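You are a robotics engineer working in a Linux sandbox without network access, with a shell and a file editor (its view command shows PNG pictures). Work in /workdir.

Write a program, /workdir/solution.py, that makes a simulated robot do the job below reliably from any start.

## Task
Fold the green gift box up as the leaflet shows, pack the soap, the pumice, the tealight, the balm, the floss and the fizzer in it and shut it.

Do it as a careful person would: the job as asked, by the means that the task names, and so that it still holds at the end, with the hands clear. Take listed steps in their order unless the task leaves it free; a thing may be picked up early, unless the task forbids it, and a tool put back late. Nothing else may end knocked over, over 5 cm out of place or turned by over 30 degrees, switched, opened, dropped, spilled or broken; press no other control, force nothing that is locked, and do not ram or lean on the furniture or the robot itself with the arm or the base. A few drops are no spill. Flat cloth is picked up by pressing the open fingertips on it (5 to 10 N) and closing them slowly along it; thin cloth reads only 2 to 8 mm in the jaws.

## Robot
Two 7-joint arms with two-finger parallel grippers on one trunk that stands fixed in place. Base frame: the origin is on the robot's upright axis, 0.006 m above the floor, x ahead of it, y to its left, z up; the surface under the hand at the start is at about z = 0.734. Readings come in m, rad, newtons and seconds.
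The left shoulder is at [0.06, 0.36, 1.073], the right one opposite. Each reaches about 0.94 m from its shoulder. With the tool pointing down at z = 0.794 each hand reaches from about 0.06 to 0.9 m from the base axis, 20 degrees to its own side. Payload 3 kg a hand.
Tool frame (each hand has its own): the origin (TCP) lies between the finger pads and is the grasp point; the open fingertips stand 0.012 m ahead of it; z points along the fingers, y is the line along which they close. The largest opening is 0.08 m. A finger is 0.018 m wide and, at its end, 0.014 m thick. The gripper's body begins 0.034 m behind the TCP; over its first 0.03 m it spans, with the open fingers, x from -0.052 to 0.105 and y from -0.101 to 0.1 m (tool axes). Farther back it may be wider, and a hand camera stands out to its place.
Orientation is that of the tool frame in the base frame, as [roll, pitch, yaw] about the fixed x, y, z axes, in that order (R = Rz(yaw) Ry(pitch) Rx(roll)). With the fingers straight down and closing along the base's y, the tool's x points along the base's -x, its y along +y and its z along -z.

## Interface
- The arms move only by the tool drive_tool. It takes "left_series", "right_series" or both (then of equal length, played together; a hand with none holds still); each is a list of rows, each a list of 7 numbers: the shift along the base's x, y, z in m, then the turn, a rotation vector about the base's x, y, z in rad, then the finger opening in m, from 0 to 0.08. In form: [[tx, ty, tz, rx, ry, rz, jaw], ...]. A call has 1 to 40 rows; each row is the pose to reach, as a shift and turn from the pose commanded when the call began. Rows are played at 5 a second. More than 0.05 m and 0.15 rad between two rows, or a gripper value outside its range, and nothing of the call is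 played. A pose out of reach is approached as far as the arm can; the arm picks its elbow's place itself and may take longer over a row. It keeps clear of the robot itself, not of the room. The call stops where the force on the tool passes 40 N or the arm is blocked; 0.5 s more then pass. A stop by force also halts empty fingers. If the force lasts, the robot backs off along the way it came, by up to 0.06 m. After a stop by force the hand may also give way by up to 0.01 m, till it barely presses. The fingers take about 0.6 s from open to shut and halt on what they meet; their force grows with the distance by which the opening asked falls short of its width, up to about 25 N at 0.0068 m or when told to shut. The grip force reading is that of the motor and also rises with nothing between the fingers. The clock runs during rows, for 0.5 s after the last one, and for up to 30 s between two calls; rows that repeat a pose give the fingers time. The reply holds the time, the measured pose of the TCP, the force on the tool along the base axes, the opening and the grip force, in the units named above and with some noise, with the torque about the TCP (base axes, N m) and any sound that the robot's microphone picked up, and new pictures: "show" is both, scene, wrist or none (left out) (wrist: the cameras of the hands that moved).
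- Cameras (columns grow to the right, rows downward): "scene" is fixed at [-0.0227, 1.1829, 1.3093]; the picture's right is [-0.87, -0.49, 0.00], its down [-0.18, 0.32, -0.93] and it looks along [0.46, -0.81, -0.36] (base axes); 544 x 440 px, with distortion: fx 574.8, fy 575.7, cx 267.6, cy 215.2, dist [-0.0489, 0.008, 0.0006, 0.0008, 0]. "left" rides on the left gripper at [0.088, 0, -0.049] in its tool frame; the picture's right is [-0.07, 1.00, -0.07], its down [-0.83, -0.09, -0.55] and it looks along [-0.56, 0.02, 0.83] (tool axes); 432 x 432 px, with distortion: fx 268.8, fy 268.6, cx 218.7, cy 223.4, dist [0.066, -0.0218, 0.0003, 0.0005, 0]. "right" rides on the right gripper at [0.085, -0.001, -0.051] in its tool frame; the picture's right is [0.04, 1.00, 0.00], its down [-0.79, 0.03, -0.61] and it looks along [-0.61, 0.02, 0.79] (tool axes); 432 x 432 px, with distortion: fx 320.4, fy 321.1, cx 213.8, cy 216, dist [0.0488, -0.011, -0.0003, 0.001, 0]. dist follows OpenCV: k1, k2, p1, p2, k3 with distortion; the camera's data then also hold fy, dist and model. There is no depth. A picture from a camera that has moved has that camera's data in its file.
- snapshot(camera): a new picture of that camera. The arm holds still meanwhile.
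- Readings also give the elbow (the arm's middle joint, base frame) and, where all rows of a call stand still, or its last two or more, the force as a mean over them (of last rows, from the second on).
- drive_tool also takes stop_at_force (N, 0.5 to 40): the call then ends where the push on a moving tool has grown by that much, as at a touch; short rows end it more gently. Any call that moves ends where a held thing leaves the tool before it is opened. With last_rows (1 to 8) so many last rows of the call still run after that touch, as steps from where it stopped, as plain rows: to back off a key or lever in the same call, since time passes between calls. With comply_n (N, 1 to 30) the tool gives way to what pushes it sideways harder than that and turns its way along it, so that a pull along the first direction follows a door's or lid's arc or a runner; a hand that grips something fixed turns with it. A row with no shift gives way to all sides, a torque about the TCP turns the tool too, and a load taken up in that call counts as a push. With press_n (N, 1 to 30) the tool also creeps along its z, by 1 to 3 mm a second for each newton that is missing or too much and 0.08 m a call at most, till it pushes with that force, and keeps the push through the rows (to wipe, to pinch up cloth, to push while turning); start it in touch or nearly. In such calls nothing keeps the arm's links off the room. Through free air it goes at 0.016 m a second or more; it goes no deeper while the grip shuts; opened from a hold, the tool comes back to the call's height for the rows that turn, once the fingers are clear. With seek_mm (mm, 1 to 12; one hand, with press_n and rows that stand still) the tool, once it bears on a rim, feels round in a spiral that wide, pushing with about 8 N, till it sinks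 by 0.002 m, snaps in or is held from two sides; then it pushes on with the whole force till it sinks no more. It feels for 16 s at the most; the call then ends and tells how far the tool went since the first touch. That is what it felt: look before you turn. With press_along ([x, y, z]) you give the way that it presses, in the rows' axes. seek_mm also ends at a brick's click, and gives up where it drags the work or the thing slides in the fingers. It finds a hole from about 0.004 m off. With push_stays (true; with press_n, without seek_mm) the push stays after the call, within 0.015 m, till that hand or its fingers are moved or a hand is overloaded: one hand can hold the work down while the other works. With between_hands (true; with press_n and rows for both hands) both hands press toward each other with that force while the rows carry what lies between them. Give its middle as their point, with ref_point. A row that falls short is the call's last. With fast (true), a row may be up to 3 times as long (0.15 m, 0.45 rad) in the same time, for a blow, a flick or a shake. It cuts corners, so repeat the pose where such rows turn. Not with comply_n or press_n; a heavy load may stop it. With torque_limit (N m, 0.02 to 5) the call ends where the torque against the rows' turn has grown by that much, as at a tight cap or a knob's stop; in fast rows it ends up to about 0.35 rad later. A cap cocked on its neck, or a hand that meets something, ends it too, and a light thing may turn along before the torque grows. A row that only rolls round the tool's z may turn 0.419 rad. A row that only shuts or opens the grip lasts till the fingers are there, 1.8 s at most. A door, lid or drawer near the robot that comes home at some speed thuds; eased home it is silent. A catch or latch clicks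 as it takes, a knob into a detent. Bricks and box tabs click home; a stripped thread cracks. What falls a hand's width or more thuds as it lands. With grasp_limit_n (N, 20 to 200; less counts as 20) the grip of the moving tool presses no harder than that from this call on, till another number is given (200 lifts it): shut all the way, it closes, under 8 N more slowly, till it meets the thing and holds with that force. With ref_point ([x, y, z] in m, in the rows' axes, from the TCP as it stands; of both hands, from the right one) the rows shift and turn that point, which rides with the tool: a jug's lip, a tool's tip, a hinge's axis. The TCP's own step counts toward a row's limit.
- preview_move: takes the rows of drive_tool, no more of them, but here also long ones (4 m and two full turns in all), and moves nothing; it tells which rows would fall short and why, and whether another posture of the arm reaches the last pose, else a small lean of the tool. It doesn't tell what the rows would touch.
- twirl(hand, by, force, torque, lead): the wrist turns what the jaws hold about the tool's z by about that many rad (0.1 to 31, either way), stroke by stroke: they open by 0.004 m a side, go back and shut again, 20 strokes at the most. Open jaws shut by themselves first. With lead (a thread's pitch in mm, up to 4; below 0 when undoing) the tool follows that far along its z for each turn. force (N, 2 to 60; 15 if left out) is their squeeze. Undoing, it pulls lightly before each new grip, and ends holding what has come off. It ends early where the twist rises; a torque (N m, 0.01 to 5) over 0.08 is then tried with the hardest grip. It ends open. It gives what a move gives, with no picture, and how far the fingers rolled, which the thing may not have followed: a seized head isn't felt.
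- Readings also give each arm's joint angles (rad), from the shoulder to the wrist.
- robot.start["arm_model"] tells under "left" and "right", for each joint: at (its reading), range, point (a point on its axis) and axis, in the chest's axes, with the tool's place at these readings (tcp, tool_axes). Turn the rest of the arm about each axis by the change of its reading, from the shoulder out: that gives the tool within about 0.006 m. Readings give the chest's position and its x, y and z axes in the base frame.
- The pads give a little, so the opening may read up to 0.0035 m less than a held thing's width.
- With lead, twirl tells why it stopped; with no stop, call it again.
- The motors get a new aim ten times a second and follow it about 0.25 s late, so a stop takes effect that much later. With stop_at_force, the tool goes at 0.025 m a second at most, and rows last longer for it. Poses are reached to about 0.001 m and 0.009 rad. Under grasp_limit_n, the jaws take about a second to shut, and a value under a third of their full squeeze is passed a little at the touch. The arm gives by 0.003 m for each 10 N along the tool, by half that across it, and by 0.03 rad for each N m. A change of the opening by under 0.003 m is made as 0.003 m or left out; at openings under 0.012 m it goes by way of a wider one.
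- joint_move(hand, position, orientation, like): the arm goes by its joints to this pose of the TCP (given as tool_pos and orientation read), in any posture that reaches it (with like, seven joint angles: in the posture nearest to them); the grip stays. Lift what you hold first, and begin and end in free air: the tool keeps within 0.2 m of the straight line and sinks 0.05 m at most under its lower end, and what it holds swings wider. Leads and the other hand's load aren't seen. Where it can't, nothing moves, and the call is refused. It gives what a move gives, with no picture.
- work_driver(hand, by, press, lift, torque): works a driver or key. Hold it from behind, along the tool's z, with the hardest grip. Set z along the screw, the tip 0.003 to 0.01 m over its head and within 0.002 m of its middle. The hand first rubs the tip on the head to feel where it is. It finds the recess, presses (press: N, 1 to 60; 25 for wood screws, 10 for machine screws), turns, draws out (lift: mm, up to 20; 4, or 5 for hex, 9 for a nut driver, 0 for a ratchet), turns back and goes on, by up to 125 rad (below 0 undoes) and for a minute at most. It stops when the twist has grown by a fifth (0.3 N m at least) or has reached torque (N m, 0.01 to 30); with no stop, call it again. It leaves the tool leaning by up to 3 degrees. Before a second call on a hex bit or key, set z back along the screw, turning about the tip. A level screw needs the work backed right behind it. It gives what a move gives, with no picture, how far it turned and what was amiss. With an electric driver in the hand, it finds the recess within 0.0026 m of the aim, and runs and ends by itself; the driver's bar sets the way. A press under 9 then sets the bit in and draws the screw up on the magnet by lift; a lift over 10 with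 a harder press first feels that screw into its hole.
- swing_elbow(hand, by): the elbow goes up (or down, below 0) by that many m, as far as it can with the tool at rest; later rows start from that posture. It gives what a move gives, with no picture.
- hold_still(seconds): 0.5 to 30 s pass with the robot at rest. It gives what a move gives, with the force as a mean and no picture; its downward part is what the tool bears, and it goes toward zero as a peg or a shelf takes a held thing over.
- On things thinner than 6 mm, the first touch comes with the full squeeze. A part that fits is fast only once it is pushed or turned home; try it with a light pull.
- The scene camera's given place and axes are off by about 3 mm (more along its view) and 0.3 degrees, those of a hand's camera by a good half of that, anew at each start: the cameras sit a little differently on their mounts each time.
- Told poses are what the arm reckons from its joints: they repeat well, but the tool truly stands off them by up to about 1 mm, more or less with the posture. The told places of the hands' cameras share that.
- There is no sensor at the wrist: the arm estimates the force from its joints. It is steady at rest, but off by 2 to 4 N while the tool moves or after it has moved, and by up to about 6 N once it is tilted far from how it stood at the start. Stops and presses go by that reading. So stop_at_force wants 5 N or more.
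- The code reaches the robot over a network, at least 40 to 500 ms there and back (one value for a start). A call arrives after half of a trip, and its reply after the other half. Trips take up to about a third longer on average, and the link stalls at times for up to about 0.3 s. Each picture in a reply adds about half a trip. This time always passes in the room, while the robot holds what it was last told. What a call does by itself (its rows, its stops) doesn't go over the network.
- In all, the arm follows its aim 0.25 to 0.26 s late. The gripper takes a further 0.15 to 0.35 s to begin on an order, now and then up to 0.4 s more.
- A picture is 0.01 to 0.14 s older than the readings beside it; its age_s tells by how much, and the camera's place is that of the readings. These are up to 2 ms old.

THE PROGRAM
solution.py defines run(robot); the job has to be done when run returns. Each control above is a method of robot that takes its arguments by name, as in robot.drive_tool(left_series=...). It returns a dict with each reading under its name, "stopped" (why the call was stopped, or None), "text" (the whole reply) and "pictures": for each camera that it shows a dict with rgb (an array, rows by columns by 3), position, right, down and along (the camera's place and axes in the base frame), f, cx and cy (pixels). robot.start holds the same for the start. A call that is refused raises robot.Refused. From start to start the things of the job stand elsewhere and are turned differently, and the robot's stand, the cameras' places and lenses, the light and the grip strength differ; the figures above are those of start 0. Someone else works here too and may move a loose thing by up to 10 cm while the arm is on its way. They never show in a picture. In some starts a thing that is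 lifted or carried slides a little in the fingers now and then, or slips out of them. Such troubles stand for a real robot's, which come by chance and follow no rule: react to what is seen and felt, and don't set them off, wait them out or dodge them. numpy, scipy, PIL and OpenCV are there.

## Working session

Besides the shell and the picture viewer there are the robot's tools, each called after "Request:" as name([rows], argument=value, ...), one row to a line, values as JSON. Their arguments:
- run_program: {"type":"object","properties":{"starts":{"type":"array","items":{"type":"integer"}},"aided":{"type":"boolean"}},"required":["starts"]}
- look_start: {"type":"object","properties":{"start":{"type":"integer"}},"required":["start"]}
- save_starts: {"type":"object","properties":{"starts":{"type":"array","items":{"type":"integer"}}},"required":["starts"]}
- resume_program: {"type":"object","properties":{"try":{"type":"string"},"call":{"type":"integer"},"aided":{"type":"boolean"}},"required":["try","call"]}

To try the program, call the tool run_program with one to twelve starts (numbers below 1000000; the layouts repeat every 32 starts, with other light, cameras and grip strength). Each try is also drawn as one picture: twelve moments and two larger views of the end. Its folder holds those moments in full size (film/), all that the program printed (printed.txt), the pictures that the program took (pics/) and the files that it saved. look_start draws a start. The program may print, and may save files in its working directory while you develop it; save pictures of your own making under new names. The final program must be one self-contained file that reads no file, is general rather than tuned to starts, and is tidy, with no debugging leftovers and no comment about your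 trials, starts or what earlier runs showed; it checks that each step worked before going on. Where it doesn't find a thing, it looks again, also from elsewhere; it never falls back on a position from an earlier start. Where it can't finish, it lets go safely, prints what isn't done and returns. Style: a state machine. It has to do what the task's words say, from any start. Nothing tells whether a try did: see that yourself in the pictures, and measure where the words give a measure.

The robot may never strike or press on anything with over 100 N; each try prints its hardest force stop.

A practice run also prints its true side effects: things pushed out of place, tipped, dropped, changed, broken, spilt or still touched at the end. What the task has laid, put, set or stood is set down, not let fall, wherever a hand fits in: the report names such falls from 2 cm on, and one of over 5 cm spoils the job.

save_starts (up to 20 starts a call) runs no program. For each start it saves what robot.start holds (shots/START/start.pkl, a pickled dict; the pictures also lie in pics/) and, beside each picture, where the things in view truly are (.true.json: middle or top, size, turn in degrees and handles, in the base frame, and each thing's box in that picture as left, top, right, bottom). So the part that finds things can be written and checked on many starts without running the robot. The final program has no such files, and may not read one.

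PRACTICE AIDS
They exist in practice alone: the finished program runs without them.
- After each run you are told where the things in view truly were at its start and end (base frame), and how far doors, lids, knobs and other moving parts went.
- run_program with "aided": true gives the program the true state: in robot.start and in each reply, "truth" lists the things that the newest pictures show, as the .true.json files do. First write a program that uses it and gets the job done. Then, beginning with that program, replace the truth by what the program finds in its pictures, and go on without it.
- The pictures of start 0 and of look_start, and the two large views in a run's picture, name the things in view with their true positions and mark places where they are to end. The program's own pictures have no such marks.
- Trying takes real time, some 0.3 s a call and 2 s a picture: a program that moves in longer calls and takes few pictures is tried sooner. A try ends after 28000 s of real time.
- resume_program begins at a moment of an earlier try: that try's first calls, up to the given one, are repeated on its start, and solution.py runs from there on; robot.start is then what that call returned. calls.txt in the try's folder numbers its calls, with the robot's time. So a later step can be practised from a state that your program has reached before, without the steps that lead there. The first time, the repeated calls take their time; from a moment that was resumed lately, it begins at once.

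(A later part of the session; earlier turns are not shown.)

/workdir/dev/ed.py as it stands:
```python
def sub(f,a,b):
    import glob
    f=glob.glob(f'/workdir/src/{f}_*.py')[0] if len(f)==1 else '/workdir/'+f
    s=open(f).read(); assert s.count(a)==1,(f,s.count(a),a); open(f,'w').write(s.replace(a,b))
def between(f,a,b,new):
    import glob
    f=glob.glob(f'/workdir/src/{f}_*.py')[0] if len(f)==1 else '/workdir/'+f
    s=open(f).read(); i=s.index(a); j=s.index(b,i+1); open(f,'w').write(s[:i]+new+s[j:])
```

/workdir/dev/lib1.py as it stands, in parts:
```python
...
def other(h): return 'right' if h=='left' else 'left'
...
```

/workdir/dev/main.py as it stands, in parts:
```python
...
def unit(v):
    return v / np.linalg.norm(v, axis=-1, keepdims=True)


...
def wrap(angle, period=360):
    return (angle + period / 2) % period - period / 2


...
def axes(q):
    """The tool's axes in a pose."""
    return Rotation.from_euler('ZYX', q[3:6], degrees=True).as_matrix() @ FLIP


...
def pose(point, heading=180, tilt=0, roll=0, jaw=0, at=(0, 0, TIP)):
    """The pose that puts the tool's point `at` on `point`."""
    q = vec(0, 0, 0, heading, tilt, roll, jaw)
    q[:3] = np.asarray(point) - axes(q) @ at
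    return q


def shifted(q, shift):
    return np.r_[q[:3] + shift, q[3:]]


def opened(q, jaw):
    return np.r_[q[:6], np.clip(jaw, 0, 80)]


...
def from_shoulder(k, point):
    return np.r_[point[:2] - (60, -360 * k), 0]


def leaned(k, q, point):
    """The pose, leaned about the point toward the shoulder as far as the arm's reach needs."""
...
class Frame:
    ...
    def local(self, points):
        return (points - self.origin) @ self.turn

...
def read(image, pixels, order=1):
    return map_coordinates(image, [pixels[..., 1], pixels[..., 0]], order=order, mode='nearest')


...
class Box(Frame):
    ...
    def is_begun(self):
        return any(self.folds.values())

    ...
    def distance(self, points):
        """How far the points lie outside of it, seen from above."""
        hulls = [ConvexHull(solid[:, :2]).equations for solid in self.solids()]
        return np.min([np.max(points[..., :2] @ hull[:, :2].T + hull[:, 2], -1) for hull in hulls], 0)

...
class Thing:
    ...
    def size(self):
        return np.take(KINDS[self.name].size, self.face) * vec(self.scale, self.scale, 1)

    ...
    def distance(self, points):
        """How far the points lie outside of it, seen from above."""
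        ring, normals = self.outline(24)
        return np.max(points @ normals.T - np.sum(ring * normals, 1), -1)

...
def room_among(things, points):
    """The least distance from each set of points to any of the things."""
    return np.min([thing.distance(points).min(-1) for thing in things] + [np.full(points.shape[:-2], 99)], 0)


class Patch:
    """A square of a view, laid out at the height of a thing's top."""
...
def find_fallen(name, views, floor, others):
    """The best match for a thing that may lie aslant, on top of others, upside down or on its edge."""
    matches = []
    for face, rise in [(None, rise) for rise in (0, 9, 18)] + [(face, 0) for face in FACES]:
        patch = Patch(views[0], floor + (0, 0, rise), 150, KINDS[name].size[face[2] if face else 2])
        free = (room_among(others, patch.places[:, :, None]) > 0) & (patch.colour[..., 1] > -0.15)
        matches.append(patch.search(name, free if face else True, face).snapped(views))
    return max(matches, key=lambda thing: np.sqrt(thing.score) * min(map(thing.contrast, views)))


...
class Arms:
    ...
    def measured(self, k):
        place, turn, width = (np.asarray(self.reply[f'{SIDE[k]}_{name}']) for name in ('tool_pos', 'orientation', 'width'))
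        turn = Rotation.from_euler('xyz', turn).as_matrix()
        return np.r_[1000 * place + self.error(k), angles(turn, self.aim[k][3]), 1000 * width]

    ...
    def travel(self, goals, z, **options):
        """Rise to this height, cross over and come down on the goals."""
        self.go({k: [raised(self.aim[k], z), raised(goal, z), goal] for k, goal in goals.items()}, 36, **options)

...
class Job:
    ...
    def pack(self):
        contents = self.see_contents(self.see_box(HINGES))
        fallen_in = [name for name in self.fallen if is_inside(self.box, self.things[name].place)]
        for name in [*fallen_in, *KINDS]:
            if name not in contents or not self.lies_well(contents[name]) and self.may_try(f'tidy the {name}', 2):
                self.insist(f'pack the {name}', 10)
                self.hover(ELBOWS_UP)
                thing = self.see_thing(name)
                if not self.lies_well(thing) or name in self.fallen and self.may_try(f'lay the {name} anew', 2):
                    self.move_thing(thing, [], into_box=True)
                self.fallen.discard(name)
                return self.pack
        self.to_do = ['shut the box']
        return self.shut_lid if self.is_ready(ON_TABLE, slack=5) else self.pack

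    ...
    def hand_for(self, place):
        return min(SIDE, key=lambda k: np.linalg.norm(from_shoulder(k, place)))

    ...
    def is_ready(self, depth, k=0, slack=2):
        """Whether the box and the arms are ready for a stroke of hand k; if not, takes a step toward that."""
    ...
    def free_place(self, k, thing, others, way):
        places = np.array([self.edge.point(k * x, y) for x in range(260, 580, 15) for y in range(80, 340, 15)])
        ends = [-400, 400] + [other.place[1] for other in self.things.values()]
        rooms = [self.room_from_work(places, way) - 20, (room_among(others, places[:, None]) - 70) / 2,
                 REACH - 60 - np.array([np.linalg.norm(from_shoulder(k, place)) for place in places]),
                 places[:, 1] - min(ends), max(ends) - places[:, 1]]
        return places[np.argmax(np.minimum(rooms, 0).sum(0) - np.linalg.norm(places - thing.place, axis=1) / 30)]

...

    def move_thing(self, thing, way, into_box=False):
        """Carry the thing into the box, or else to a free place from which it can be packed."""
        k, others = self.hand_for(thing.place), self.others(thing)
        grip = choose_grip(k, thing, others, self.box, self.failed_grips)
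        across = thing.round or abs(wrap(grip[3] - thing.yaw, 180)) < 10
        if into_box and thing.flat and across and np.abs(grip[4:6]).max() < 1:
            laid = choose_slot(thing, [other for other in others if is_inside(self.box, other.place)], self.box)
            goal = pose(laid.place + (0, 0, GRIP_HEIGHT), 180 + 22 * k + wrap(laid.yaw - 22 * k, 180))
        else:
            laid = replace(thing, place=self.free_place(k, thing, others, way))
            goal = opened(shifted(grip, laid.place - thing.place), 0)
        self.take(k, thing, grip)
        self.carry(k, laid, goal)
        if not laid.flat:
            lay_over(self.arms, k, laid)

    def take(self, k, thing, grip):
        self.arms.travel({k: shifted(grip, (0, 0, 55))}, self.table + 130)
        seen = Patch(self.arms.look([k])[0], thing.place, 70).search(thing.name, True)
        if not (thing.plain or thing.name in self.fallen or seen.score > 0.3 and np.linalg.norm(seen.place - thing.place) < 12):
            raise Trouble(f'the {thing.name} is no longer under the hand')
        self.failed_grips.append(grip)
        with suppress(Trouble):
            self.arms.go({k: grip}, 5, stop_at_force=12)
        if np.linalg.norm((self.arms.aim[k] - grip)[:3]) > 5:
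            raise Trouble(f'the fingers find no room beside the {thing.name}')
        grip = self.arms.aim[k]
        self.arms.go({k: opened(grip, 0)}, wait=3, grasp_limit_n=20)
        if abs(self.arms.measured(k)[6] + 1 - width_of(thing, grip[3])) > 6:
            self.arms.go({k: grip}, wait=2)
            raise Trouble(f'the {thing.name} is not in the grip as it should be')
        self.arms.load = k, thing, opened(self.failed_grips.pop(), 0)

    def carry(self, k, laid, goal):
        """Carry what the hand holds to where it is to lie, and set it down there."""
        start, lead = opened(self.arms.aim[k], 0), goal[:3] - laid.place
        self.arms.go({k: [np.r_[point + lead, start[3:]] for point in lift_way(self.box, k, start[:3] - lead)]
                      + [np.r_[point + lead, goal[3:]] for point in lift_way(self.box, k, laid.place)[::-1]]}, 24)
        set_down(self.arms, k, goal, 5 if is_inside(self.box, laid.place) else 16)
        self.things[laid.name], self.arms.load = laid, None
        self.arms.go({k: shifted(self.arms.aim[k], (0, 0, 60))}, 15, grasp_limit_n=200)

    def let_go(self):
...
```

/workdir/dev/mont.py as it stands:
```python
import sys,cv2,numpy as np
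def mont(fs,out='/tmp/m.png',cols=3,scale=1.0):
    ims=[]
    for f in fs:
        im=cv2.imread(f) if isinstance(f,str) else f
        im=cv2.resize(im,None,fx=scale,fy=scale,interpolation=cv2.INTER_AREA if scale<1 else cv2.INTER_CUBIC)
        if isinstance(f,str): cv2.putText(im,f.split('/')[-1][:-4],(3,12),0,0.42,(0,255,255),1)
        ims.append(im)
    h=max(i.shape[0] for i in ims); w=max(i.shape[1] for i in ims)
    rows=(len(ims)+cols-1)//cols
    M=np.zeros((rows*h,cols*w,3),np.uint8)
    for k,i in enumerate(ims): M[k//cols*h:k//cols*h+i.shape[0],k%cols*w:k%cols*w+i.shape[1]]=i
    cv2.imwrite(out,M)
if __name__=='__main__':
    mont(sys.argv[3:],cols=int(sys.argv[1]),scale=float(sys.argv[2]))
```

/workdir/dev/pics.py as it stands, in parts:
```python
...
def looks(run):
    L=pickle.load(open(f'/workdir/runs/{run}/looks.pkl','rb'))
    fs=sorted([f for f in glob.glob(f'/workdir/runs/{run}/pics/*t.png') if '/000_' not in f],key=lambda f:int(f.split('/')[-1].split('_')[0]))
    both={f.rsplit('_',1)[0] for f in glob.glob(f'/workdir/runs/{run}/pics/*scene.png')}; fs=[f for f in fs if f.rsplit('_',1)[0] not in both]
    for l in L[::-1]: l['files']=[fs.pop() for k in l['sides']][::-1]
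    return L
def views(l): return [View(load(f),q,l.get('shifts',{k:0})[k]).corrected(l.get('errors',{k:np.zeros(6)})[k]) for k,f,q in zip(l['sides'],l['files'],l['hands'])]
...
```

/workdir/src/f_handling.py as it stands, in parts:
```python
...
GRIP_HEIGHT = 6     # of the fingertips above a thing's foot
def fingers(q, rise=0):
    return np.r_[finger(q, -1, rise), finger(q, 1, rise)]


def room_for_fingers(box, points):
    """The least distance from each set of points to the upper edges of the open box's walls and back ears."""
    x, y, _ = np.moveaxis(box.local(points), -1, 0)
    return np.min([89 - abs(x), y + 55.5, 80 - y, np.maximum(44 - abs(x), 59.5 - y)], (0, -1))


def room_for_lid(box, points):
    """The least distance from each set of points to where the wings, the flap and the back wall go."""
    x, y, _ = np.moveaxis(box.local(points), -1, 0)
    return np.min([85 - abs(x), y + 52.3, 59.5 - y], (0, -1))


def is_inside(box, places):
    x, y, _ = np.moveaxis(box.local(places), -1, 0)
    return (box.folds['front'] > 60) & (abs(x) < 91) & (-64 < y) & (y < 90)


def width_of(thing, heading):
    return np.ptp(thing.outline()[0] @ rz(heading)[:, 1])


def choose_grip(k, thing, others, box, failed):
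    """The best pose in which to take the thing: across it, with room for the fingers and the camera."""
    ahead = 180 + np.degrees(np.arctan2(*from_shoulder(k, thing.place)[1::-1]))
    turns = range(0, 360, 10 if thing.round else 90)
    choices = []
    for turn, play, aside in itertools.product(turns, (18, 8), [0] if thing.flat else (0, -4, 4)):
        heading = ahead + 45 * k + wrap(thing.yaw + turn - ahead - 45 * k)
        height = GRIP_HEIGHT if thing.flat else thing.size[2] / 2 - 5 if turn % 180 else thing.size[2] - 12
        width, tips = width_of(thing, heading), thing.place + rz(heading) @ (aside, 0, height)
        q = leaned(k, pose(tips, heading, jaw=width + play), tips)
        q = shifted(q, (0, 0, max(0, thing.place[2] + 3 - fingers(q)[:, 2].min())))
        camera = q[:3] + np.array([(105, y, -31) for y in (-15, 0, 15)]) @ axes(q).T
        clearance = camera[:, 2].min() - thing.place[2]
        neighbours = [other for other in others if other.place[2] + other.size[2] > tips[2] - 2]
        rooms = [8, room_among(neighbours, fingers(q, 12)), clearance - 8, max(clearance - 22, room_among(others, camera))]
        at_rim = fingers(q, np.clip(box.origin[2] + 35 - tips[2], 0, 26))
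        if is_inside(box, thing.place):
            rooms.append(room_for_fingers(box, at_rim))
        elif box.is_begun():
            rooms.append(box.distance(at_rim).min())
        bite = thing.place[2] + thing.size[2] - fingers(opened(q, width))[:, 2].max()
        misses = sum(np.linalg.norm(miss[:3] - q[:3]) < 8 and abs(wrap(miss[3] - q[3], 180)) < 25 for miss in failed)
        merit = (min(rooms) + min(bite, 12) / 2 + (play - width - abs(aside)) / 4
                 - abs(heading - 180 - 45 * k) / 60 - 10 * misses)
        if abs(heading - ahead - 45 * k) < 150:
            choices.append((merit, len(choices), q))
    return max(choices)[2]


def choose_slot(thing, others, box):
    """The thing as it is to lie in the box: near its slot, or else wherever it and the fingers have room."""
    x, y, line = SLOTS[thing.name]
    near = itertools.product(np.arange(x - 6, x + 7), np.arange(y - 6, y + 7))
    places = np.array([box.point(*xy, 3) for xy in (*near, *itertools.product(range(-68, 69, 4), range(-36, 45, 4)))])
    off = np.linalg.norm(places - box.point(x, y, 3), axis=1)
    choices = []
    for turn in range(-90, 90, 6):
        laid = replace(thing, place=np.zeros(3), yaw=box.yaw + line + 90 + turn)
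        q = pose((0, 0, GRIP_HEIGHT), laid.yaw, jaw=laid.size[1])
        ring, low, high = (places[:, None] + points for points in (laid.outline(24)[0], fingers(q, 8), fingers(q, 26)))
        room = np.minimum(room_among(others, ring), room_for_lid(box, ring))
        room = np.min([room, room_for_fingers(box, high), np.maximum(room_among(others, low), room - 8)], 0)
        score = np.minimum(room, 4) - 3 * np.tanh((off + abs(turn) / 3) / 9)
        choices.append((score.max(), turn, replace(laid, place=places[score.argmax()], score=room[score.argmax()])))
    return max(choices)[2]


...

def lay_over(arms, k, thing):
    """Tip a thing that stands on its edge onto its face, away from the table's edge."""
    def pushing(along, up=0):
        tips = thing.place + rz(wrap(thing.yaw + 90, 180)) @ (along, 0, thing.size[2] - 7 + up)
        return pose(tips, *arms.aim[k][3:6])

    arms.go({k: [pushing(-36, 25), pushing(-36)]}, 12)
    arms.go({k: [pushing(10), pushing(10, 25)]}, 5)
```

```bash
cd /workdir && grep -n "" runs/069_start45/log.txt | sed -n '/FALLEN 426/,$p' | head -60 | cut -c1-200; dev/d 069_start45 396 442 | cut -c1-150; cd dev; python - <<'E'
from pics import *
from mont import mont
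L=looks('069_start45')
mont([l['files'][0] for l in L if l['n'] in (330,331,332,395,396,397,398,399,427,428,429,459,460,461,481,482,483,546,547,548,549,550,551,552,564,565,566)],cols=5,scale=0.6)
E
```

```text
45:FALLEN 426 tealight [-78.1  43.8   3. ] (0, 2, 1) True 0.87 true [-77.9  40.8  21.4] 87 True
46:  saw teal 0.87 e[3.  0.3] -6 w-22 TILT87 ((0, 2, 1), 3)
47:  set_down  F 3 1 
48:> pack 441 t811  box sup 0.77 err [-0.6  0.3] -0.2 at [-161.  239.] 3 ba 29 li 2/-1
49:  in: teal 0.68 e[-0.6 -3.6] w1 TILT87 r-12;
50:FALLEN 458 tealight [-80.9  43.9   3. ] (0, 2, 1) True 0.63 true [-80.2  41.   21.4] 87 True
51:  saw teal 0.63 e[2.8 0.9] -1 w-22 TILT87 ((0, 2, 1), 3)
52:  set_down  F 1 2 
53:> pack 469 t859  box sup 0.81 err [-0.5  0.6] 0.1 at [-155.  277.] 7 ba 35 li 2/-1
54:  in: teal 0.67 e[-0.2 -3.1] w2 TILT89 r-14;
55:FALLEN 480 tealight [-82.1  42.2   3. ] (0, 2, 1) True 0.77 true [-81.7  39.4  21.4] 89 True
56:  saw teal 0.77 e[2.7 0.8] 1 w-22 TILT89 ((0, 2, 1), 3)
57:  set_down  F 1 2 
58:> pack 491 t902  box sup 0.77 err [-0.9  0.7] 0.3 at [-153.  302.] 11 ba 41 li 3/0
59:  in: teal 0.56 e[ 0.3 -2.7] w2 TILT88 r-14;
60:  saw balm 0.92 e[ 0.1 -0.3] w-0 
61:  slot [25. -4.] room 4.8
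62:DROP balm -5 -15
63:pack: let go on purpose
64:> pack 508 t937  box sup 0.83 err [-0.9  0.8] 0.3 at [-153.  302.] 11 ba 42 li 2/0
65:  in: teal 0.58 e[ 0.1 -2.7] w2 TILT88 r-14;
66:FALLEN 516 balm [  0.7 -24.2  21. ] (0, 1, 2) False 0.89 true [ -0.4 -24.6  30.4] 0 True
67:  saw balm 0.89 e[ 0.5 -1. ] w1 ((0, 1, 2), 21)
68:  slot [25. -4.] room 4.3
69:  set_down  F 1 2 
70:> pack 524 t970  box sup 0.83 err [-0.9  0.8] 0.3 at [-153.  302.] 11 ba 42 li 2/0
71:  in: balm 0.93 e[ 0.2 -0.1] w1 r11;
72:  saw flos 0.86 e[-0.1  0.1] 0 w-1 
73:  slot [0. 0.] room 4.6
74:DROP floss 35 -18
75:pack: let go on purpose
76:> pack 541 t1005  box sup 0.84 err [-0.8  0.8] 0.3 at [-153.  302.] 11 ba 42 li 2/0
77:  in: balm 0.92 e[ 0.  -0.1] w1 r11;
78:FALLEN 549 floss [ 43.4 -13.4   3. ] (0, 1, 2) False 0.98 true [ 42.9 -13.6  11.4] 0 True
79:  saw flos 0.98 e[ 0.4 -0.5] -1 w-1 
80:  set_down  F 2 1 
81:> pack 557 t1034  box sup 0.84 err [-0.8  1. ] 0.3 at [-154.  302.] 11 ba 42 li 2/0
82:  in: balm 0.93 e[0.2 0.2] w1 r11;
83:  saw flos 0.85 e[-0.1 -0.4] -0 w-1 
84:  set_down  F 2 1 
85:> pack 571 t1062  box sup 0.83 err [-0.6  0.7] 0.3 at [-153.  303.] 11 ba 41 li 3/0
86:  in: balm 0.93 e[ 0.  -0.1] w1 r11;
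87:  saw flos 0.88 e[-0.2 -0.2] 0 w-0 
88:  set_down  F 3 1 
89:> pack 585 t1090  box sup 0.83 err [-1.   0.9] 0.3 at [-154.  302.] 11 ba 42 li 2/0
90:  in: balm 0.92 e[-0. -0.] w1 r11;
91:  saw flos 0.83 e[ 0.4 -0.4] 0 w-1 
92:  set_down  F 3 1 
93:> pack 599 t1117  box sup 0.83 err [-0.9  0.7] 0.3 at [-153.  302.] 11 ba 42 li 2/0
94:  in: balm 0.92 e[ 0.2 -0.2] w1 r11;
95:  saw flos 0.86 e[-0.2 -0.3] -0 w-1 
96:  set_down  F 2 2 
97:> pack 613 t1145  box sup 0.83 err [-0.9  0.8] 0.3 at [-154.  302.] 11 ba 42 li 2/0
98:  in: balm 0.92 e[ 0.1 -0.2] w1 r11;
99:  saw flos 0.81 e[-0.6 -0.7] -0 w-1 
100:  set_down  F 3 1 
101:> pack 627 t1173  box sup 0.83 err [-1.   0.8] 0.3 at [-154.  302.] 11 ba 42 li 2/0
102:  in: balm 0.93 e[ 0.1 -0.3] w1 r11;
103:  saw flos 0.85 e[ 0.2 -0.5] -0 w-0 
104:  set_down  F 2 1 
397 travel 703 |[-0.4 -0.7 0.6] F[0 0 0] w24.6 |[ 0.3 0.7 -0.5] F[-2 0 -1] w80.0 
399 take 1508 |[0. 0. 0.] F[ 1 -2 0] w24.6 |[0. 0. 0.] F[-2 1 -2] w80.0 
400 let_go 1545 |[-0.1 0. 0. ] F[ 1 -2 -1] w28.5 |[0. 0. 0.] F[-2 1 -2] w80.0 
401 let_go 1545 |[-0.1 0. 0. ] F[ 1 -2 -1] w28.5 |[0. 0. 0.] F[-2 0 -2] w80.0 
402 let_go 1550 |[-0.1 0.2 0.1] F[ 0 -2 -1] w28.5 |[0.1 0. 0. ] F[-2 1 -2] w80.0 
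403 let_go 1550 |[-0.1 0.1 -0.2] F[ 0 -2 -1] w28.5 |[0. 0. 0.] F[-2 1 -2] w80.0 
404 travel 703 |[-0.7 -0.1 -0.2] F[ 1 -2 -3] w79.7 |[-0.1 -0.1 -0.5] F[ 0 -1 0] w80.0 
407 travel 703 |[ 0.2 -0.7 -0.2] F[ 1 -2 -3] w79.7 |[ 0.2 0. -0.5] F[0 0 0] w80.0 
408 travel 703 |[-0.2 -0.6 -0.5] F[0 0 0] w79.7 |[-0.1 -0.3 0.1] F[0 0 0] w80.0 
410 travel 703 |[ 0.3 0.3 -0.7] F[ 0 -2 -1] w79.7 |[0.1 0.2 0.2] F[-1 0 1] w80.0 
412 travel 703 |[ 0. -0.7 0.2] F[ 1 -2 -1] w24.6 |[-0.1 -0.1 0.2] F[-1 -1 -2] w80.0 
414 take 1508 |[0. 0. 0.] F[0 1 0] w25.0 |[0. 0. 0.] F[-2 -2 -1] w80.0 
415 let_go 1545 |[0.1 0. 0.1] F[-1 1 -1] w28.8 |[0. 0. 0.] F[-2 -2 -1] w80.0 
416 let_go 1545 |[0.1 0. 0.1] F[-1 1 -1] w28.8 |[0. 0. 0.] F[-2 -2 -1] w80.0 
417 let_go 1550 |[ 0.8 -0.1 -0. ] F[ 0 1 -3] w28.8 |[0.1 0. 0. ] F[-2 -2 -1] w80.0 
418 let_go 1550 |[ 0.8 -0.2 -0.2] F[ 0 1 -3] w28.8 |[0. 0. 0.] F[-2 -2 -1] w80.0 
419 travel 703 |[ 0.2 0.2 -0.5] F[ 2 0 -2] w79.7 |[ 0.1 -0.1 -0.3] F[-1 0 0] w80.0 
422 travel 703 |[ 0.3 -0.1 -0.5] F[ 2 0 -2] w79.7 |[ 0.1 -0. -0.3] F[-1 0 0] w80.0 
423 travel 703 |[-0. -0.6 -0.4] F[0 0 1] w79.7 |[-0.6 -0. -0. ] F[ 0 -1 -2] w80.0 
425 travel 703 |[ 0.3 0.6 -0.1] F[ 1 -1 1] w79.7 |[-0.5 -0. -0. ] F[-1 0 -1] w80.0 
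427 travel 703 |[ 0.4 0.5 -0.3] F[2 0 0] w48.6 |[-0.6 -0. 0.1] F[ 0 -1 -1] w80.0 
429 take 1508 |[ 1.2 -0.2 2.5] F[1 3 7] w48.6 |[-0.5 0.1 -0. ] F[ 0 -1 -2] w80.0 
430 take 1512 |[ 1.1 -0.3 0.5] F[1 2 4] w40.3 |[-0.5 0.1 -0. ] F[ 0 -1 -1] w80.0 
431 carry 1521 |[ 0.6 0.3 -0.8] F[0 1 0] w40.0 |[-0.3 0.1 0.1] F[ 0 0 -1] w80.0 
432 set_down 1100 |[0. 0. 0.] F[0 0 0] w40.6 |[0. 0. 0.] F[-1 1 0] w80.0 
433 set_down 1102 |[ 0.2 -0.6 -0.2] F[1 0 0] w40.6 |[ 0.1 -0.1 0. ] F[-1 1 0] w80.0 
434 set_down 1100 |[0. 0. 0.] F[3 1 1] w40.6 |[0. 0. 0.] F[ 0 1 -1] w80.0 
435 set_down 1102 |[ 0. 0. -0.1] F[2 1 2] w40.6 |[ 0. -0.1 0. ] F[ 0 1 -1] w80.0 
436 set_down 1100 |[0. 0. 0.] F[ 0 -1 2] w40.3 |[0. 0. 0.] F[0 1 0] w80.0 
437 set_down 1102 |[0. 0. 0.] F[ 0 -2 2] w40.3 |[0. 0. 0.] F[ 0 1 -1] w80.0 
438 set_down 1107 |[-0.1 -0.1 0.1] F[ 0 -2 1] w56.3 |[0. 0. 0.] F[ 0 1 -1] w80.0 
439 carry 1525 |[ 0.1 0.6 -0.3] F[ 0 -1 -1] w56.3 |[ 0.1 0. -0.1] F[-1 1 0] w80.0 
440 lay_over 1118 |[-0. 0.6 0.2] F[0 1 0] w0.0 |[ 0. -0.1 0. ] F[-1 0 0] w80.0 
441 lay_over 1119 |[0.3 0.1 0.1] F[0 0 0] w0.0 |[0. 0. 0.] F[0 1 0] w80.0 
442 travel 703 |[-0.5 0.4 0.2] F[1 1 0] w80.0 |[-0.5 -0.1 -0. ] F[2 0 0] w80.0 
```

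View /tmp/m.png

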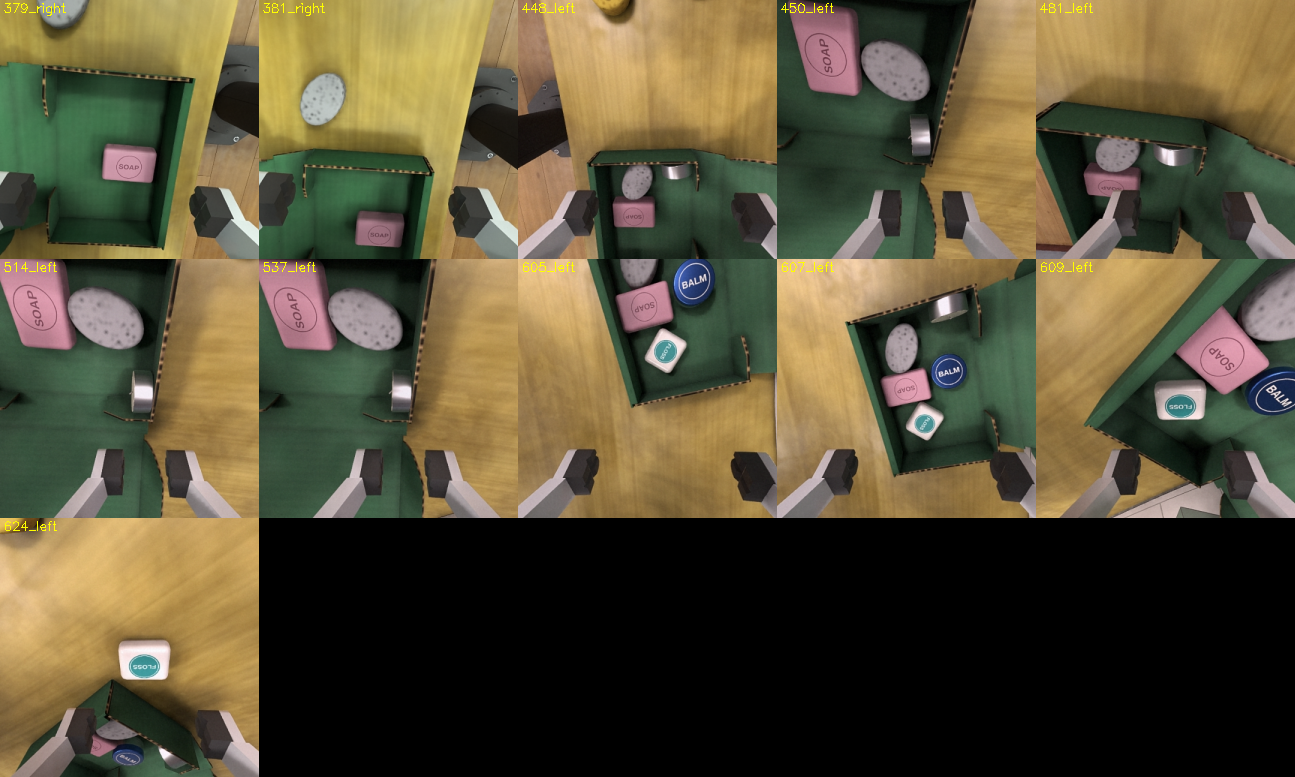

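```bash
cd /workdir/dev && mkdir -p bak069 && cp ../src/* bak069/ && cat > p_.py <<'E'
from ed import *
between('f',"def choose_grip","def choose_slot",'''def choose_grip(k, thing, others, box, failed):
    """The best pose in which to take the thing: across it, with room for the fingers and the camera; or None."""
    ahead = 180 + np.degrees(np.arctan2(*from_shoulder(k, thing.place)[1::-1]))
    tips, choices = thing.place + (0, 0, GRIP_HEIGHT), []
    neighbours = [other for other in others if other.place[2] + other.size[2] > tips[2] - 2]
    for turn, play in itertools.product(range(0, 360, 10 if thing.round else 90), (18, 8)):
        heading = ahead + 45 * k + wrap(thing.yaw + turn - ahead - 45 * k)
        width = width_of(thing, heading)
        q = leaned(k, pose(tips, heading, jaw=width + play), tips)
        q = shifted(q, (0, 0, max(0, thing.place[2] + 3 - fingers(q)[:, 2].min())))
        at_rim = fingers(q, np.clip(box.origin[2] + 35 - tips[2], 0, 26))
        walls = (room_for_fingers(box, at_rim) if is_inside(box, thing.place) else
                 box.distance(at_rim).min() if box.is_begun() else 99)
        camera = q[:3] + np.array([(105, y, -31) for y in (-15, 0, 15)]) @ axes(q).T
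        height = camera[:, 2].min() - thing.place[2]
        room = min(8, walls, room_among(neighbours, fingers(q, 12)), height - 8, max(height - 22, room_among(others, camera)))
        bite = thing.place[2] + thing.size[2] - fingers(opened(q, width))[:, 2].max()
        misses = sum(np.linalg.norm(miss[:3] - q[:3]) < 8 and abs(wrap(miss[3] - q[3], 180)) < 25 for miss in failed)
        if walls > -9 and abs(heading - ahead - 45 * k) < 150:
            choices.append((room + bite / 2 + (play - width) / 4 - abs(heading - 180 - 45 * k) / 60 - 10 * misses, q))
    return max(choices, key=lambda choice: choice[0])[1] if choices else None


''')
s=open('../src/f_handling.py').read(); s=s[:s.index('def lay_over')]+'''def nudge(arms, k, thing, way):
    """Press the fingertips on the thing and draw it this way, so that it slides or tips over onto its face."""
    top = thing.place + (0, 0, thing.size[2]) + 2 * unit(way)
    q = leaned(k, pose(top, 180 + 45 * k + wrap(thing.yaw + 90 - 45 * k, 180)), top)
    arms.travel({k: shifted(q, (0, 0, 18))}, top[2] + 100)
    with suppress(Trouble):
        arms.go({k: shifted(q, (0, 0, -10))}, 2, stop_at_force=7)
    q = shifted(opened(arms.measured(k), 0), (0, 0, -1.5))
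    arms.go({k: [q, shifted(q, way)]}, 3, stop_at_force=22)
    arms.go({k: shifted(q, way + (0, 0, 60))}, 15)


'''
open('../src/f_handling.py','w').write(s)
between('g',"    def move_thing","    def take(",'''    def move_thing(self, thing, way, into_box=False):
        """Carry the thing into the box, or else to a free place from which it can be packed."""
        k, others = self.hand_for(thing.place), self.others(thing)
        grip = choose_grip(k, thing, others, self.box, self.failed_grips) if thing.flat else None
        if grip is None:
            return self.set_free(k, thing)
        across = thing.round or abs(wrap(grip[3] - thing.yaw, 180)) < 10
        if into_box and across and np.abs(grip[4:6]).max() < 1:
            laid = choose_slot(thing, [other for other in others if is_inside(self.box, other.place)], self.box)
            goal = pose(laid.place + (0, 0, GRIP_HEIGHT), 180 + 22 * k + wrap(laid.yaw - 22 * k, 180))
        else:
            laid = replace(thing, place=self.free_place(k, thing, others, way))
            goal = opened(shifted(grip, laid.place - thing.place), 0)
        self.take(k, thing, grip)
        return self.carry(k, laid, goal)

    def set_free(self, k, thing):
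        """Nudge a thing that stands on its edge or lies in a corner toward where it has the most room."""
        def room(way):
            place = (thing.place + way)[None]
            walls = (room_for_lid(self.box, place) if is_inside(self.box, thing.place) else
                     min(self.box.distance(place)[0], self.edge.local(place)[0, 1]))
            return min(walls, 60) + min(room_among(self.others(thing), place), 30) / 2

        way = max((rz(thing.yaw + turn)[:, 1] * 28 for turn in range(0, 360, 45 if thing.flat else 180)), key=room)
        self.fallen.add(thing.name)
        nudge(self.arms, k, thing, way)

''')
sub('g',"""                    self.move_thing(thing, [], into_box=True)
                self.fallen.discard(name)
""","""                    self.move_thing(thing, [], into_box=True)
                else:
                    self.fallen.discard(name)
""")
sub('g',"""        self.things[laid.name], self.arms.load = laid, None
""","""        self.things[laid.name], self.arms.load = laid, None
        self.fallen.discard(laid.name)
""")
sub('g',"""        fallen_in = [""","""        if not self.is_ready(ON_TABLE, slack=5):
            return self.pack
        fallen_in = [""")
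sub('g',"return self.shut_lid if self.is_ready(ON_TABLE, slack=5) else self.pack","return self.shut_lid")
sub('c',"""    for face, rise in [(None, rise) for rise in (0, 9, 18)] + [(face, 0) for face in FACES]:
        patch = Patch(views[0], floor""","""    for view, (face, rise) in itertools.product(views, [(None, 0), (None, 9), (None, 18), *zip(FACES, (0, 0, 0))]):
        patch = Patch(view, floor""")
sub('c',"np.sqrt(thing.score) * min(map","np.sqrt(thing.score) * sum(map")
E
python p_.py; ./drops 069_start45 388 "balm=[(-78,-30)],floss=[(101,0),(83,0)],fizzer=[(99,10)]"
```

```text
(no output)
```

Request:
resume_program(try="069_start45", call=388, aided=true)

```text
start 45: the program ran to its end; ended at 877 s after 246 calls; force stops 0; side effects: gift soap was dropped, not set down; tealight was let fall 5 cm into its place; picture: runs/070_start45/film.png
truly, at the start (base frame, m): green gift box middle [0.533, -0.126, 0.747], turned -80.0 degrees; soap middle [0.725, -0.306, 0.755], turned -114.0 degrees; green gift box inside top [0.534, -0.126, 0.748], turned -80.0 degrees; pumice middle [0.543, -0.299, 0.754], turned 10.0 degrees; tealight middle [0.62, 0.235, 0.753], turned 91.0 degrees; balm middle [0.585, 0.107, 0.755], turned -56.0 degrees; floss middle [0.64, -0.297, 0.754], turned -60.0 degrees; fizzer middle [0.437, 0.213, 0.755], turned 12.0 degrees; green gift box right front ear middle [0.468, -0.249, 0.747], turned to 0.0 degrees (shut 90.0, open 0.0); green gift box right side middle [0.551, -0.236, 0.747], turned to 0.0 degrees (shut 90.0, open 0.0); green gift box wall top middle [0.428, -0.144, 0.747], turned to -0.0 degrees (shut 90.0, open 0.0); green gift box front wall middle [0.451, -0.14, 0.747], turned to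 -0.0 degrees (shut 90.0, open 0.0); green gift box inner wall middle [0.407, -0.148, 0.747], turned to -0.0 degrees (shut 90.0, open 0.0); green gift box right back ear middle [0.632, -0.221, 0.747], turned to 0.0 degrees (shut 90.0, open 0.0); green gift box left lid wing middle [0.677, 0.0, 0.747], turned to 0.0 degrees (shut 90.0, open 0.0); green gift box back wall middle [0.615, -0.113, 0.747], turned to -0.0 degrees (shut 90.0, open 0.0)
truly, at the end (base frame, m): green gift box middle [0.35, 0.24, 0.064], turned 8.0 degrees; soap middle [0.219, 0.028, 0.055], turned -20.0 degrees; green gift box inside top [0.35, 0.238, 0.063], turned 8.0 degrees; pumice middle [0.531, -0.332, 0.754], turned 10.0 degrees; tealight middle [0.512, 0.095, 0.753], turned 92.0 degrees; balm middle [0.547, 0.293, 0.755], turned -57.0 degrees; floss middle [0.64, -0.297, 0.754], turned -60.0 degrees; fizzer middle [0.458, 0.277, 0.755], turned 13.0 degrees
truly, parts that move: green gift box right front ear turns from 90 (shut) to 0 (open) degrees: 0 at the start, 0 to 0 on the way, 0 at the end; green gift box right side turns from 90 (shut) to 0 (open) degrees: 0 at the start, 0 to 92 on the way, 92 at the end; green gift box wall top turns from 90 (shut) to 0 (open) degrees: -0 at the start, -0 to 83.3 on the way, 83.3 at the end; green gift box front wall turns from 90 (shut) to 0 (open) degrees: -0 at the start, -0 to 89.2 on the way, 89.2 at the end; green gift box inner wall turns from 90 (shut) to 0 (open) degrees: -0 at the start, -0 to 95.5 on the way, 95.5 at the end; green gift box right back ear turns from 90 (shut) to 0 (open) degrees: 0 at the start, 0 to 87.2 on the way, 87.2 at the end; green gift box left lid wing turns from 90 (shut) to 0 (open) degrees: 0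 at the start, 0 to 56.7 on the way, 56.7 at the end; green gift box back wall turns from 90 (shut) to 0 (open) degrees: -0 at the start, -0 to 33.7 on the way, 33.7 at the end
```

```bash
cd /workdir && dev/s 1; grep nudge runs/$(ls runs | tail -1)/detail.txt | cut -c1-170
```

```text
== 070_start45
> pack 388 t727pack: the left arm finds no way into its posture
> pack 399 t735pack: the left arm finds no way into its posture
> pack 410 t741pack: the left arm finds no way into its posture
> pack 421 t748pack: the left arm finds no way into its posture
> pack 432 t754pack: the left arm finds no way into its posture
> pack 443 t761pack: the left arm finds no way into its posture
> pack 454 t768pack: the left arm finds no way into its posture
> pack 465 t774pack: the left arm finds no way into its posture
> pack 476 t780pack: the left arm finds no way into its posture
> pack 487 t787pack: the left arm finds no way into its posture
> pack 498 t794pack: the left arm finds no way into its posture
> pack 509 t800pack: the left arm finds no way into its posture
> pack 520 t807pack: the left arm finds no way into its posture
> pack 531 t813pack: the left arm finds no way into its posture
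> pack 542 t820pack: the left arm finds no way into its posture
> pack 553 t826pack: the left arm finds no way into its posture
> pack 564 t833pack: the left arm finds no way into its posture
> pack 575 t839pack: the left arm finds no way into its posture
> pack 586 t846pack: the left arm finds no way into its posture
> pack 597 t852pack: the left arm finds no way into its posture
> pack 608 t859pack: the left arm finds no way into its posture
> pack 619 t866pack: the left arm finds no way into its posture
Could not pack. Not done: pack the things, shut the box.
end 634 877 cpu 1
```

```bash
cd /workdir && head -2 runs/069_start45/calls.txt; dev/drops 066_start45 269 "soap=[(84,0)],pumice=[(99,0)],tealight=[(85,20)],balm=[(-99,0)],floss=[(83,-10)],fizzer=[(99,10)]"
```

```text
1 1.2 s drive_tool
2 3.6 s drive_tool
```

Request:
resume_program(try="066_start45", call=269, aided=true)

```text
start 45: the program ran to its end; ended at 1384 s after 478 calls; force stops 0; side effects: tealight was let fall 5 cm into its place; picture: runs/071_start45/film.png
truly, at the start (base frame, m): green gift box middle [0.533, -0.126, 0.747], turned -80.0 degrees; soap middle [0.725, -0.306, 0.755], turned -114.0 degrees; green gift box inside top [0.534, -0.126, 0.748], turned -80.0 degrees; pumice middle [0.543, -0.299, 0.754], turned 10.0 degrees; tealight middle [0.62, 0.235, 0.753], turned 91.0 degrees; balm middle [0.585, 0.107, 0.755], turned -56.0 degrees; floss middle [0.64, -0.297, 0.754], turned -60.0 degrees; fizzer middle [0.437, 0.213, 0.755], turned 12.0 degrees; green gift box right front ear middle [0.468, -0.249, 0.747], turned to 0.0 degrees (shut 90.0, open 0.0); green gift box right side middle [0.551, -0.236, 0.747], turned to 0.0 degrees (shut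 90.0, open 0.0); green gift box wall top middle [0.428, -0.144, 0.747], turned to -0.0 degrees (shut 90.0, open 0.0); green gift box front wall middle [0.451, -0.14, 0.747], turned to -0.0 degrees (shut 90.0, open 0.0); green gift box inner wall middle [0.407, -0.148, 0.747], turned to -0.0 degrees (shut 90.0, open 0.0); green gift box right back ear middle [0.632, -0.221, 0.747], turned to 0.0 degrees (shut 90.0, open 0.0); green gift box left lid wing middle [0.677, 0.0, 0.747], turned to 0.0 degrees (shut 90.0, open 0.0); green gift box back wall middle [0.615, -0.113, 0.747], turned to -0.0 degrees (shut 90.0, open 0.0)
truly, at the end (base frame, m): green gift box middle [0.489, 0.005, 0.747], turned -88.0 degrees; soap middle [0.469, 0.01, 0.758], turned -180.0 degrees; green gift box inside top [0.49, 0.005, 0.748], turned -88.0 degrees; pumice middle [0.472, 0.058, 0.757], turned 66.0 degrees; tealight middle [0.525, 0.066, 0.756], turned -33.0 degrees; balm middle [0.491, -0.148, 0.755], turned 34.0 degrees; floss middle [0.64, -0.297, 0.754], turned -60.0 degrees; fizzer middle [0.458, 0.277, 0.755], turned 13.0 degrees; green gift box left lid wing middle [0.627, 0.103, 0.811], turned to 56.7 degrees (shut 90.0, open 0.0); green gift box right lid wing middle [0.632, -0.086, 0.811], turned to 56.3 degrees (shut 90.0, open 0.0); green gift box left back ear middle [0.548, 0.076, 0.765], turned to 87.2 degrees (shut 90.0, open 0.0); green gift box right back ear middle [0.553, -0.063, 0.766], turned to 85.9 degrees (shut 90.0, open 0.0); green gift box left side middle [0.486, 0.096, 0.766], turned to 92.0 degrees (shut 90.0, open 0.0); green gift box right side middle [0.491, -0.087, 0.766], turned to 90.3 degrees (shut 90.0, open 0.0); green gift box lid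 flap middle [0.683, 0.01, 0.847], turned to 57.0 degrees (shut 90.0, open 0.0); green gift box lid middle [0.634, 0.009, 0.8], turned to -0.4 degrees (shut 90.0, open 0.0)
truly, parts that move: green gift box right front ear turns from 90 (shut) to 0 (open) degrees: 0 at the start, 0 to 89.5 on the way, 89.5 at the end; green gift box right side turns from 90 (shut) to 0 (open) degrees: 0 at the start, 0 to 90.3 on the way, 90.3 at the end; green gift box wall top turns from 90 (shut) to 0 (open) degrees: -0 at the start, -0 to 83.3 on the way, 83.3 at the end; green gift box front wall turns from 90 (shut) to 0 (open) degrees: -0 at the start, -0 to 89.2 on the way, 89.2 at the end; green gift box inner wall turns from 90 (shut) to 0 (open) degrees: -0 at the start, -0 to 95.5 on the way, 95.5 at the end; green gift box right back ear turns from 90 (shut) to 0 (open) degrees: 0 at the start, 0 to 85.9 on the way, 85.9 at the end; green gift box left lid wing turns from 90 (shut) to 0 (open) degrees: 0 at the start, 0 to 56.7 on the way, 56.7 at the end; green gift box back wall turns from 90 (shut) to 0 (open) degrees: -0 at the start, -0 to 33.3 on the way, 33.3 at the end
```

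```bash
cd /workdir && dev/s 1; grep nudge runs/$(ls runs | tail -1)/detail.txt | sed 's/ q\[[^]]*\]//g' | tr -s ' ' | cut -c1-170
```

```text
== 071_start45
269 soap 
DROP soap 84 0
pack: let go on purpose
 289 
FALLEN 302 soap [31.7  3.2  3. ] (0, 1, 2) True 1.00 true [32.2  3.6 12.4] 180 True
FALLEN 306 soap [32.   3.3  3. ] (0, 1, 2) True 0.99 true [32.2  3.6 12.4] 180 True
 soap {soap 0.99 -0.3 0.2  -0 w0 TILT180 ((0, 1, 2), 3)} 314 {soap 4.42 -0.7 -0.3  0 w0 TILT180 r4} pumi 
DROP pumice 99 0
pack: let go on purpose
 336 {soap 4.42 -0.5 -0.4  -0 w0 TILT180 r4} 
FALLEN 349 pumice [115.7  22.5  -0. ] (0, 2, 1) True 0.87 true [115.6  25.2  18.4] 95 True
 pumi {pumi 0.87 -2.7 -0.1  -2 w-20 TILT95 ((0, 2, 1), 0)} 353 {soap 4.42 -0.5 -0.3  -0 w0 TILT180 r4} 
FALLEN 366 pumice [145.2  21.4  -0. ] (0, 1, 2) True 0.98 true [144.7  21.7   8.4] 180 True
 pumi {pumi 0.98 -0.3 -0.5  -0 w-1 TILT180 ((0, 1, 2), 0)} 375 {pumi 4.00 0.2 -0.9  -3 w-1 TILT180 r6} teal 
DROP tealight -85 20
pack: let go on purpose
 397 {pumi 4.00 -0.2 -0.  -2 w-1 TILT180 r6} 
FALLEN 410 tealight [-60.1  41.9   3. ] (0, 1, 2) True 1.00 true [-61.2  42.3  10.4] 180 True
FALLEN 414 tealight [-60.1  42.1   3. ] (0, 1, 2) True 1.00 true [-61.2  42.3  10.4] 180 True
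 teal {teal 1.00 -0.1 -1.1  w-0 TILT180 ((0, 1, 2), 3)} 
pack: the fingers find no room beside the tealight
 421 {pumi 4.00 0.1 -1.1  -2 w-1 TILT180 r7} 
FALLEN 434 tealight [-60.3  38.3   3. ] (0, 1, 2) True 1.00 true [-61.1  38.1  10.4] 180 True
 teal {teal 1.00 0.2 -0.8  w-1 TILT180 ((0, 1, 2), 3)} 
pack: the fingers find no room beside the tealight
 441 {pumi 4.00 0.7 -0.8  -1 w-1 TILT180 r6} 
FALLEN 454 tealight [-60.   38.8   3. ] (0, 1, 2) True 1.00 true [-60.1  38.9  10.4] 180 True
 teal {teal 1.00 -0. -0.2  w-0 TILT180 ((0, 1, 2), 3)} 454 {teal 1.00 -0.3 -0.2  w-0 TILT180 r1} balm 
DROP balm 99 0
pack: let go on purpose
 476 {teal 1.00 -0.4 -0.2  w-0 TILT180 r2} 
FALLEN 489 balm [154.6  -1.1  -0. ] (0, 1, 2) True 0.98 true [153.   -0.8   9.4] 180 True
FALLEN 493 balm [ 75.6 -73.6  -0. ] (0, 2, 1) True 0.44 true [153.   -0.8   9.4] 180 True
FALLEN 497 balm [ 31.9 -36.4  -0. ] (0, 2, 1) True 0.45 true [153.   -0.8   9.4] 180 True
FALLEN 501 balm [-58.3  37.3   3. ] (0, 1, 2) True 0.68 true [153.   -0.8   9.4] 180 True
pack: the balm is not to be seen
 505 {teal 0.93 -0.1 -0.1  w-1 TILT180 r2} 
FALLEN 518 balm [-66.9 -63.3   3. ] (0, 2, 1) True 0.55 true [153.2  -0.8   9.4] 180 True
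FALLEN 522 balm [-28.9 -46.7   3. ] (0, 2, 1) True 0.45 true [153.2  -0.8   9.4] 180 True
FALLEN 526 balm [-82.2 -35.5   3. ] (0, 2, 1) True 0.52 true [153.2  -0.8   9.4] 180 True
FALLEN 530 balm [-31.5 -42.2   3. ] (0, 2, 1) True 0.46 true [153.2  -0.8   9.4] 180 True
pack: the balm is not to be seen
 534 {teal 0.93 -0.3 -0.  w-1 TILT180 r2} 
FALLEN 547 balm [-80.1 -34.2   3. ] (0, 2, 1) True 0.49 true [153.2  -0.7   9.4] 180 True
FALLEN 551 balm [-31.2 -37.7   3. ] (0, 2, 1) True 0.45 true [153.2  -0.7   9.4] 180 True
FALLEN 555 balm [-79.8 -34.5   3. ] (0, 2, 1) True 0.51 true [153.2  -0.7   9.4] 180 True
FALLEN 559 balm [-30.6 -37.3   3. ] (0, 2, 1) True 0.45 true [153.2  -0.7   9.4] 180 True
pack: the balm is not to be seen
 563 {teal 0.93 -0.2 -0.1  w-1 TILT180 r2} 
FALLEN 576 balm [-82.6 -35.7   3. ] (0, 2, 1) True 0.52 true [153.1  -1.    9.4] 180 True
FALLEN 580 balm [-31.  -37.7   3. ] (0, 2, 1) True 0.46 true [153.1  -1.    9.4] 180 True
FALLEN 584 balm [-80.4 -34.9   3. ] (0, 2, 1) True 0.51 true [153.1  -1.    9.4] 180 True
FALLEN 588 balm [-30.7 -41.9   3. ] (0, 2, 1) True 0.44 true [153.1  -1.    9.4] 180 True
pack: the balm is not to be seen
 592 {teal 0.91 -0.3 -0.1  w-1 TILT180 r2} 
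FALLEN 605 balm [-82.  -35.6   3. ] (0, 2, 1) True 0.52 true [153.   -0.9   9.4] 180 True
FALLEN 609 balm [-31.4 -38.4   3. ] (0, 2, 1) True 0.46 true [153.   -0.9   9.4] 180 True
FALLEN 613 balm [-82.4 -36.    3. ] (0, 2, 1) True 0.51 true [153.   -0.9   9.4] 180 True
FALLEN 617 balm [-31.4 -38.    3. ] (0, 2, 1) True 0.45 true [153.   -0.9   9.4] 180 True
pack: the balm is not to be seen
 621 {teal 0.93 -0.2 -0.1  w-1 TILT180 r2} 
FALLEN 634 balm [-81.  -34.9   3. ] (0, 2, 1) True 0.50 true [153.1  -0.8   9.4] 180 True
FALLEN 638 balm [-27.7 -52.5   3. ] (0, 2, 1) True 0.44 true [153.1  -0.8   9.4] 180 True
FALLEN 642 balm [-80.7 -35.4   3. ] (0, 2, 1) True 0.50 true [153.1  -0.8   9.4] 180 True
FALLEN 646 balm [-31.  -37.6   3. ] (0, 2, 1) True 0.45 true [153.1  -0.8   9.4] 180 True
pack: the balm is not to be seen
 650 {teal 0.93 -0.3 -0.1  w-1 TILT180 r2} 
FALLEN 663 balm [-81.  -34.9   3. ] (0, 2, 1) True 0.50 true [153.   -0.8   9.4] 180 True
FALLEN 667 balm [-28.8 -54.6   3. ] (0, 2, 1) True 0.44 true [153.   -0.8   9.4] 180 True
FALLEN 671 balm [-80.6 -35.8   3. ] (0, 2, 1) True 0.54 true [153.   -0.8   9.4] 180 True
FALLEN 675 balm [-30.9 -37.7   3. ] (0, 2, 1) True 0.46 true [153.   -0.8   9.4] 180 True
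pack: the balm is not to be seen
 679 {teal 0.94 -0.1 -0.2  w-1 TILT180 r2} 
FALLEN 692 balm [-80.7 -35.    3. ] (0, 2, 1) True 0.49 true [153.2  -0.9   9.4] 180 True
FALLEN 696 balm [-31. -38.   3.] (0, 2, 1) True 0.44 true [153.2  -0.9   9.4] 180 True
FALLEN 700 balm [-83.3 -34.7   3. ] (0, 2, 1) True 0.51 true [153.2  -0.9   9.4] 180 True
FALLEN 704 balm [-30.9 -53.6   3. ] (0, 2, 1) True 0.44 true [153.2  -0.9   9.4] 180 True
pack: the balm is not to be seen
 708 {teal 0.93 -0.1 0.2  w-1 TILT180 r2} 
FALLEN 721 balm [-79.6 -35.7   3. ] (0, 2, 1) True 0.52 true [153.4  -1.    9.4] 180 True
FALLEN 725 balm [-30.7 -38.2   3. ] (0, 2, 1) True 0.46 true [153.4  -1.    9.4] 180 True
FALLEN 729 balm [-82. -37.   3.] (0, 2, 1) True 0.51 true [153.4  -1.    9.4] 180 True
FALLEN 733 balm [-31.  -38.6   3. ] (0, 2, 1) True 0.45 true [153.4  -1.    9.4] 180 True
pack: the balm is not to be seen
 737 {teal 0.94 -0. -0.2  w-1 TILT180 r2} 
Could not pack the balm. Not done: pack the things, shut the box.
end 747 1384 cpu 96
351 nudge 1112 |[0. 0. 0.] F[ 0 0 -2] w79.7 |[0. 0. 0.] F[0 0 0] w0.0 
352 nudge 1114 |[ 0. -0.1 0. ] F[ 1 0 -2] w79.7 |[-0.9 -0.7 -0.5] F[0 0 0] w0.0 
353 nudge 1115 |[ 0.2 -0.1 -0.1] F[ 1 1 -2] w79.7 |[-0.4 -0.5 -0.4] F[-1 0 -2] w0.0 
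```

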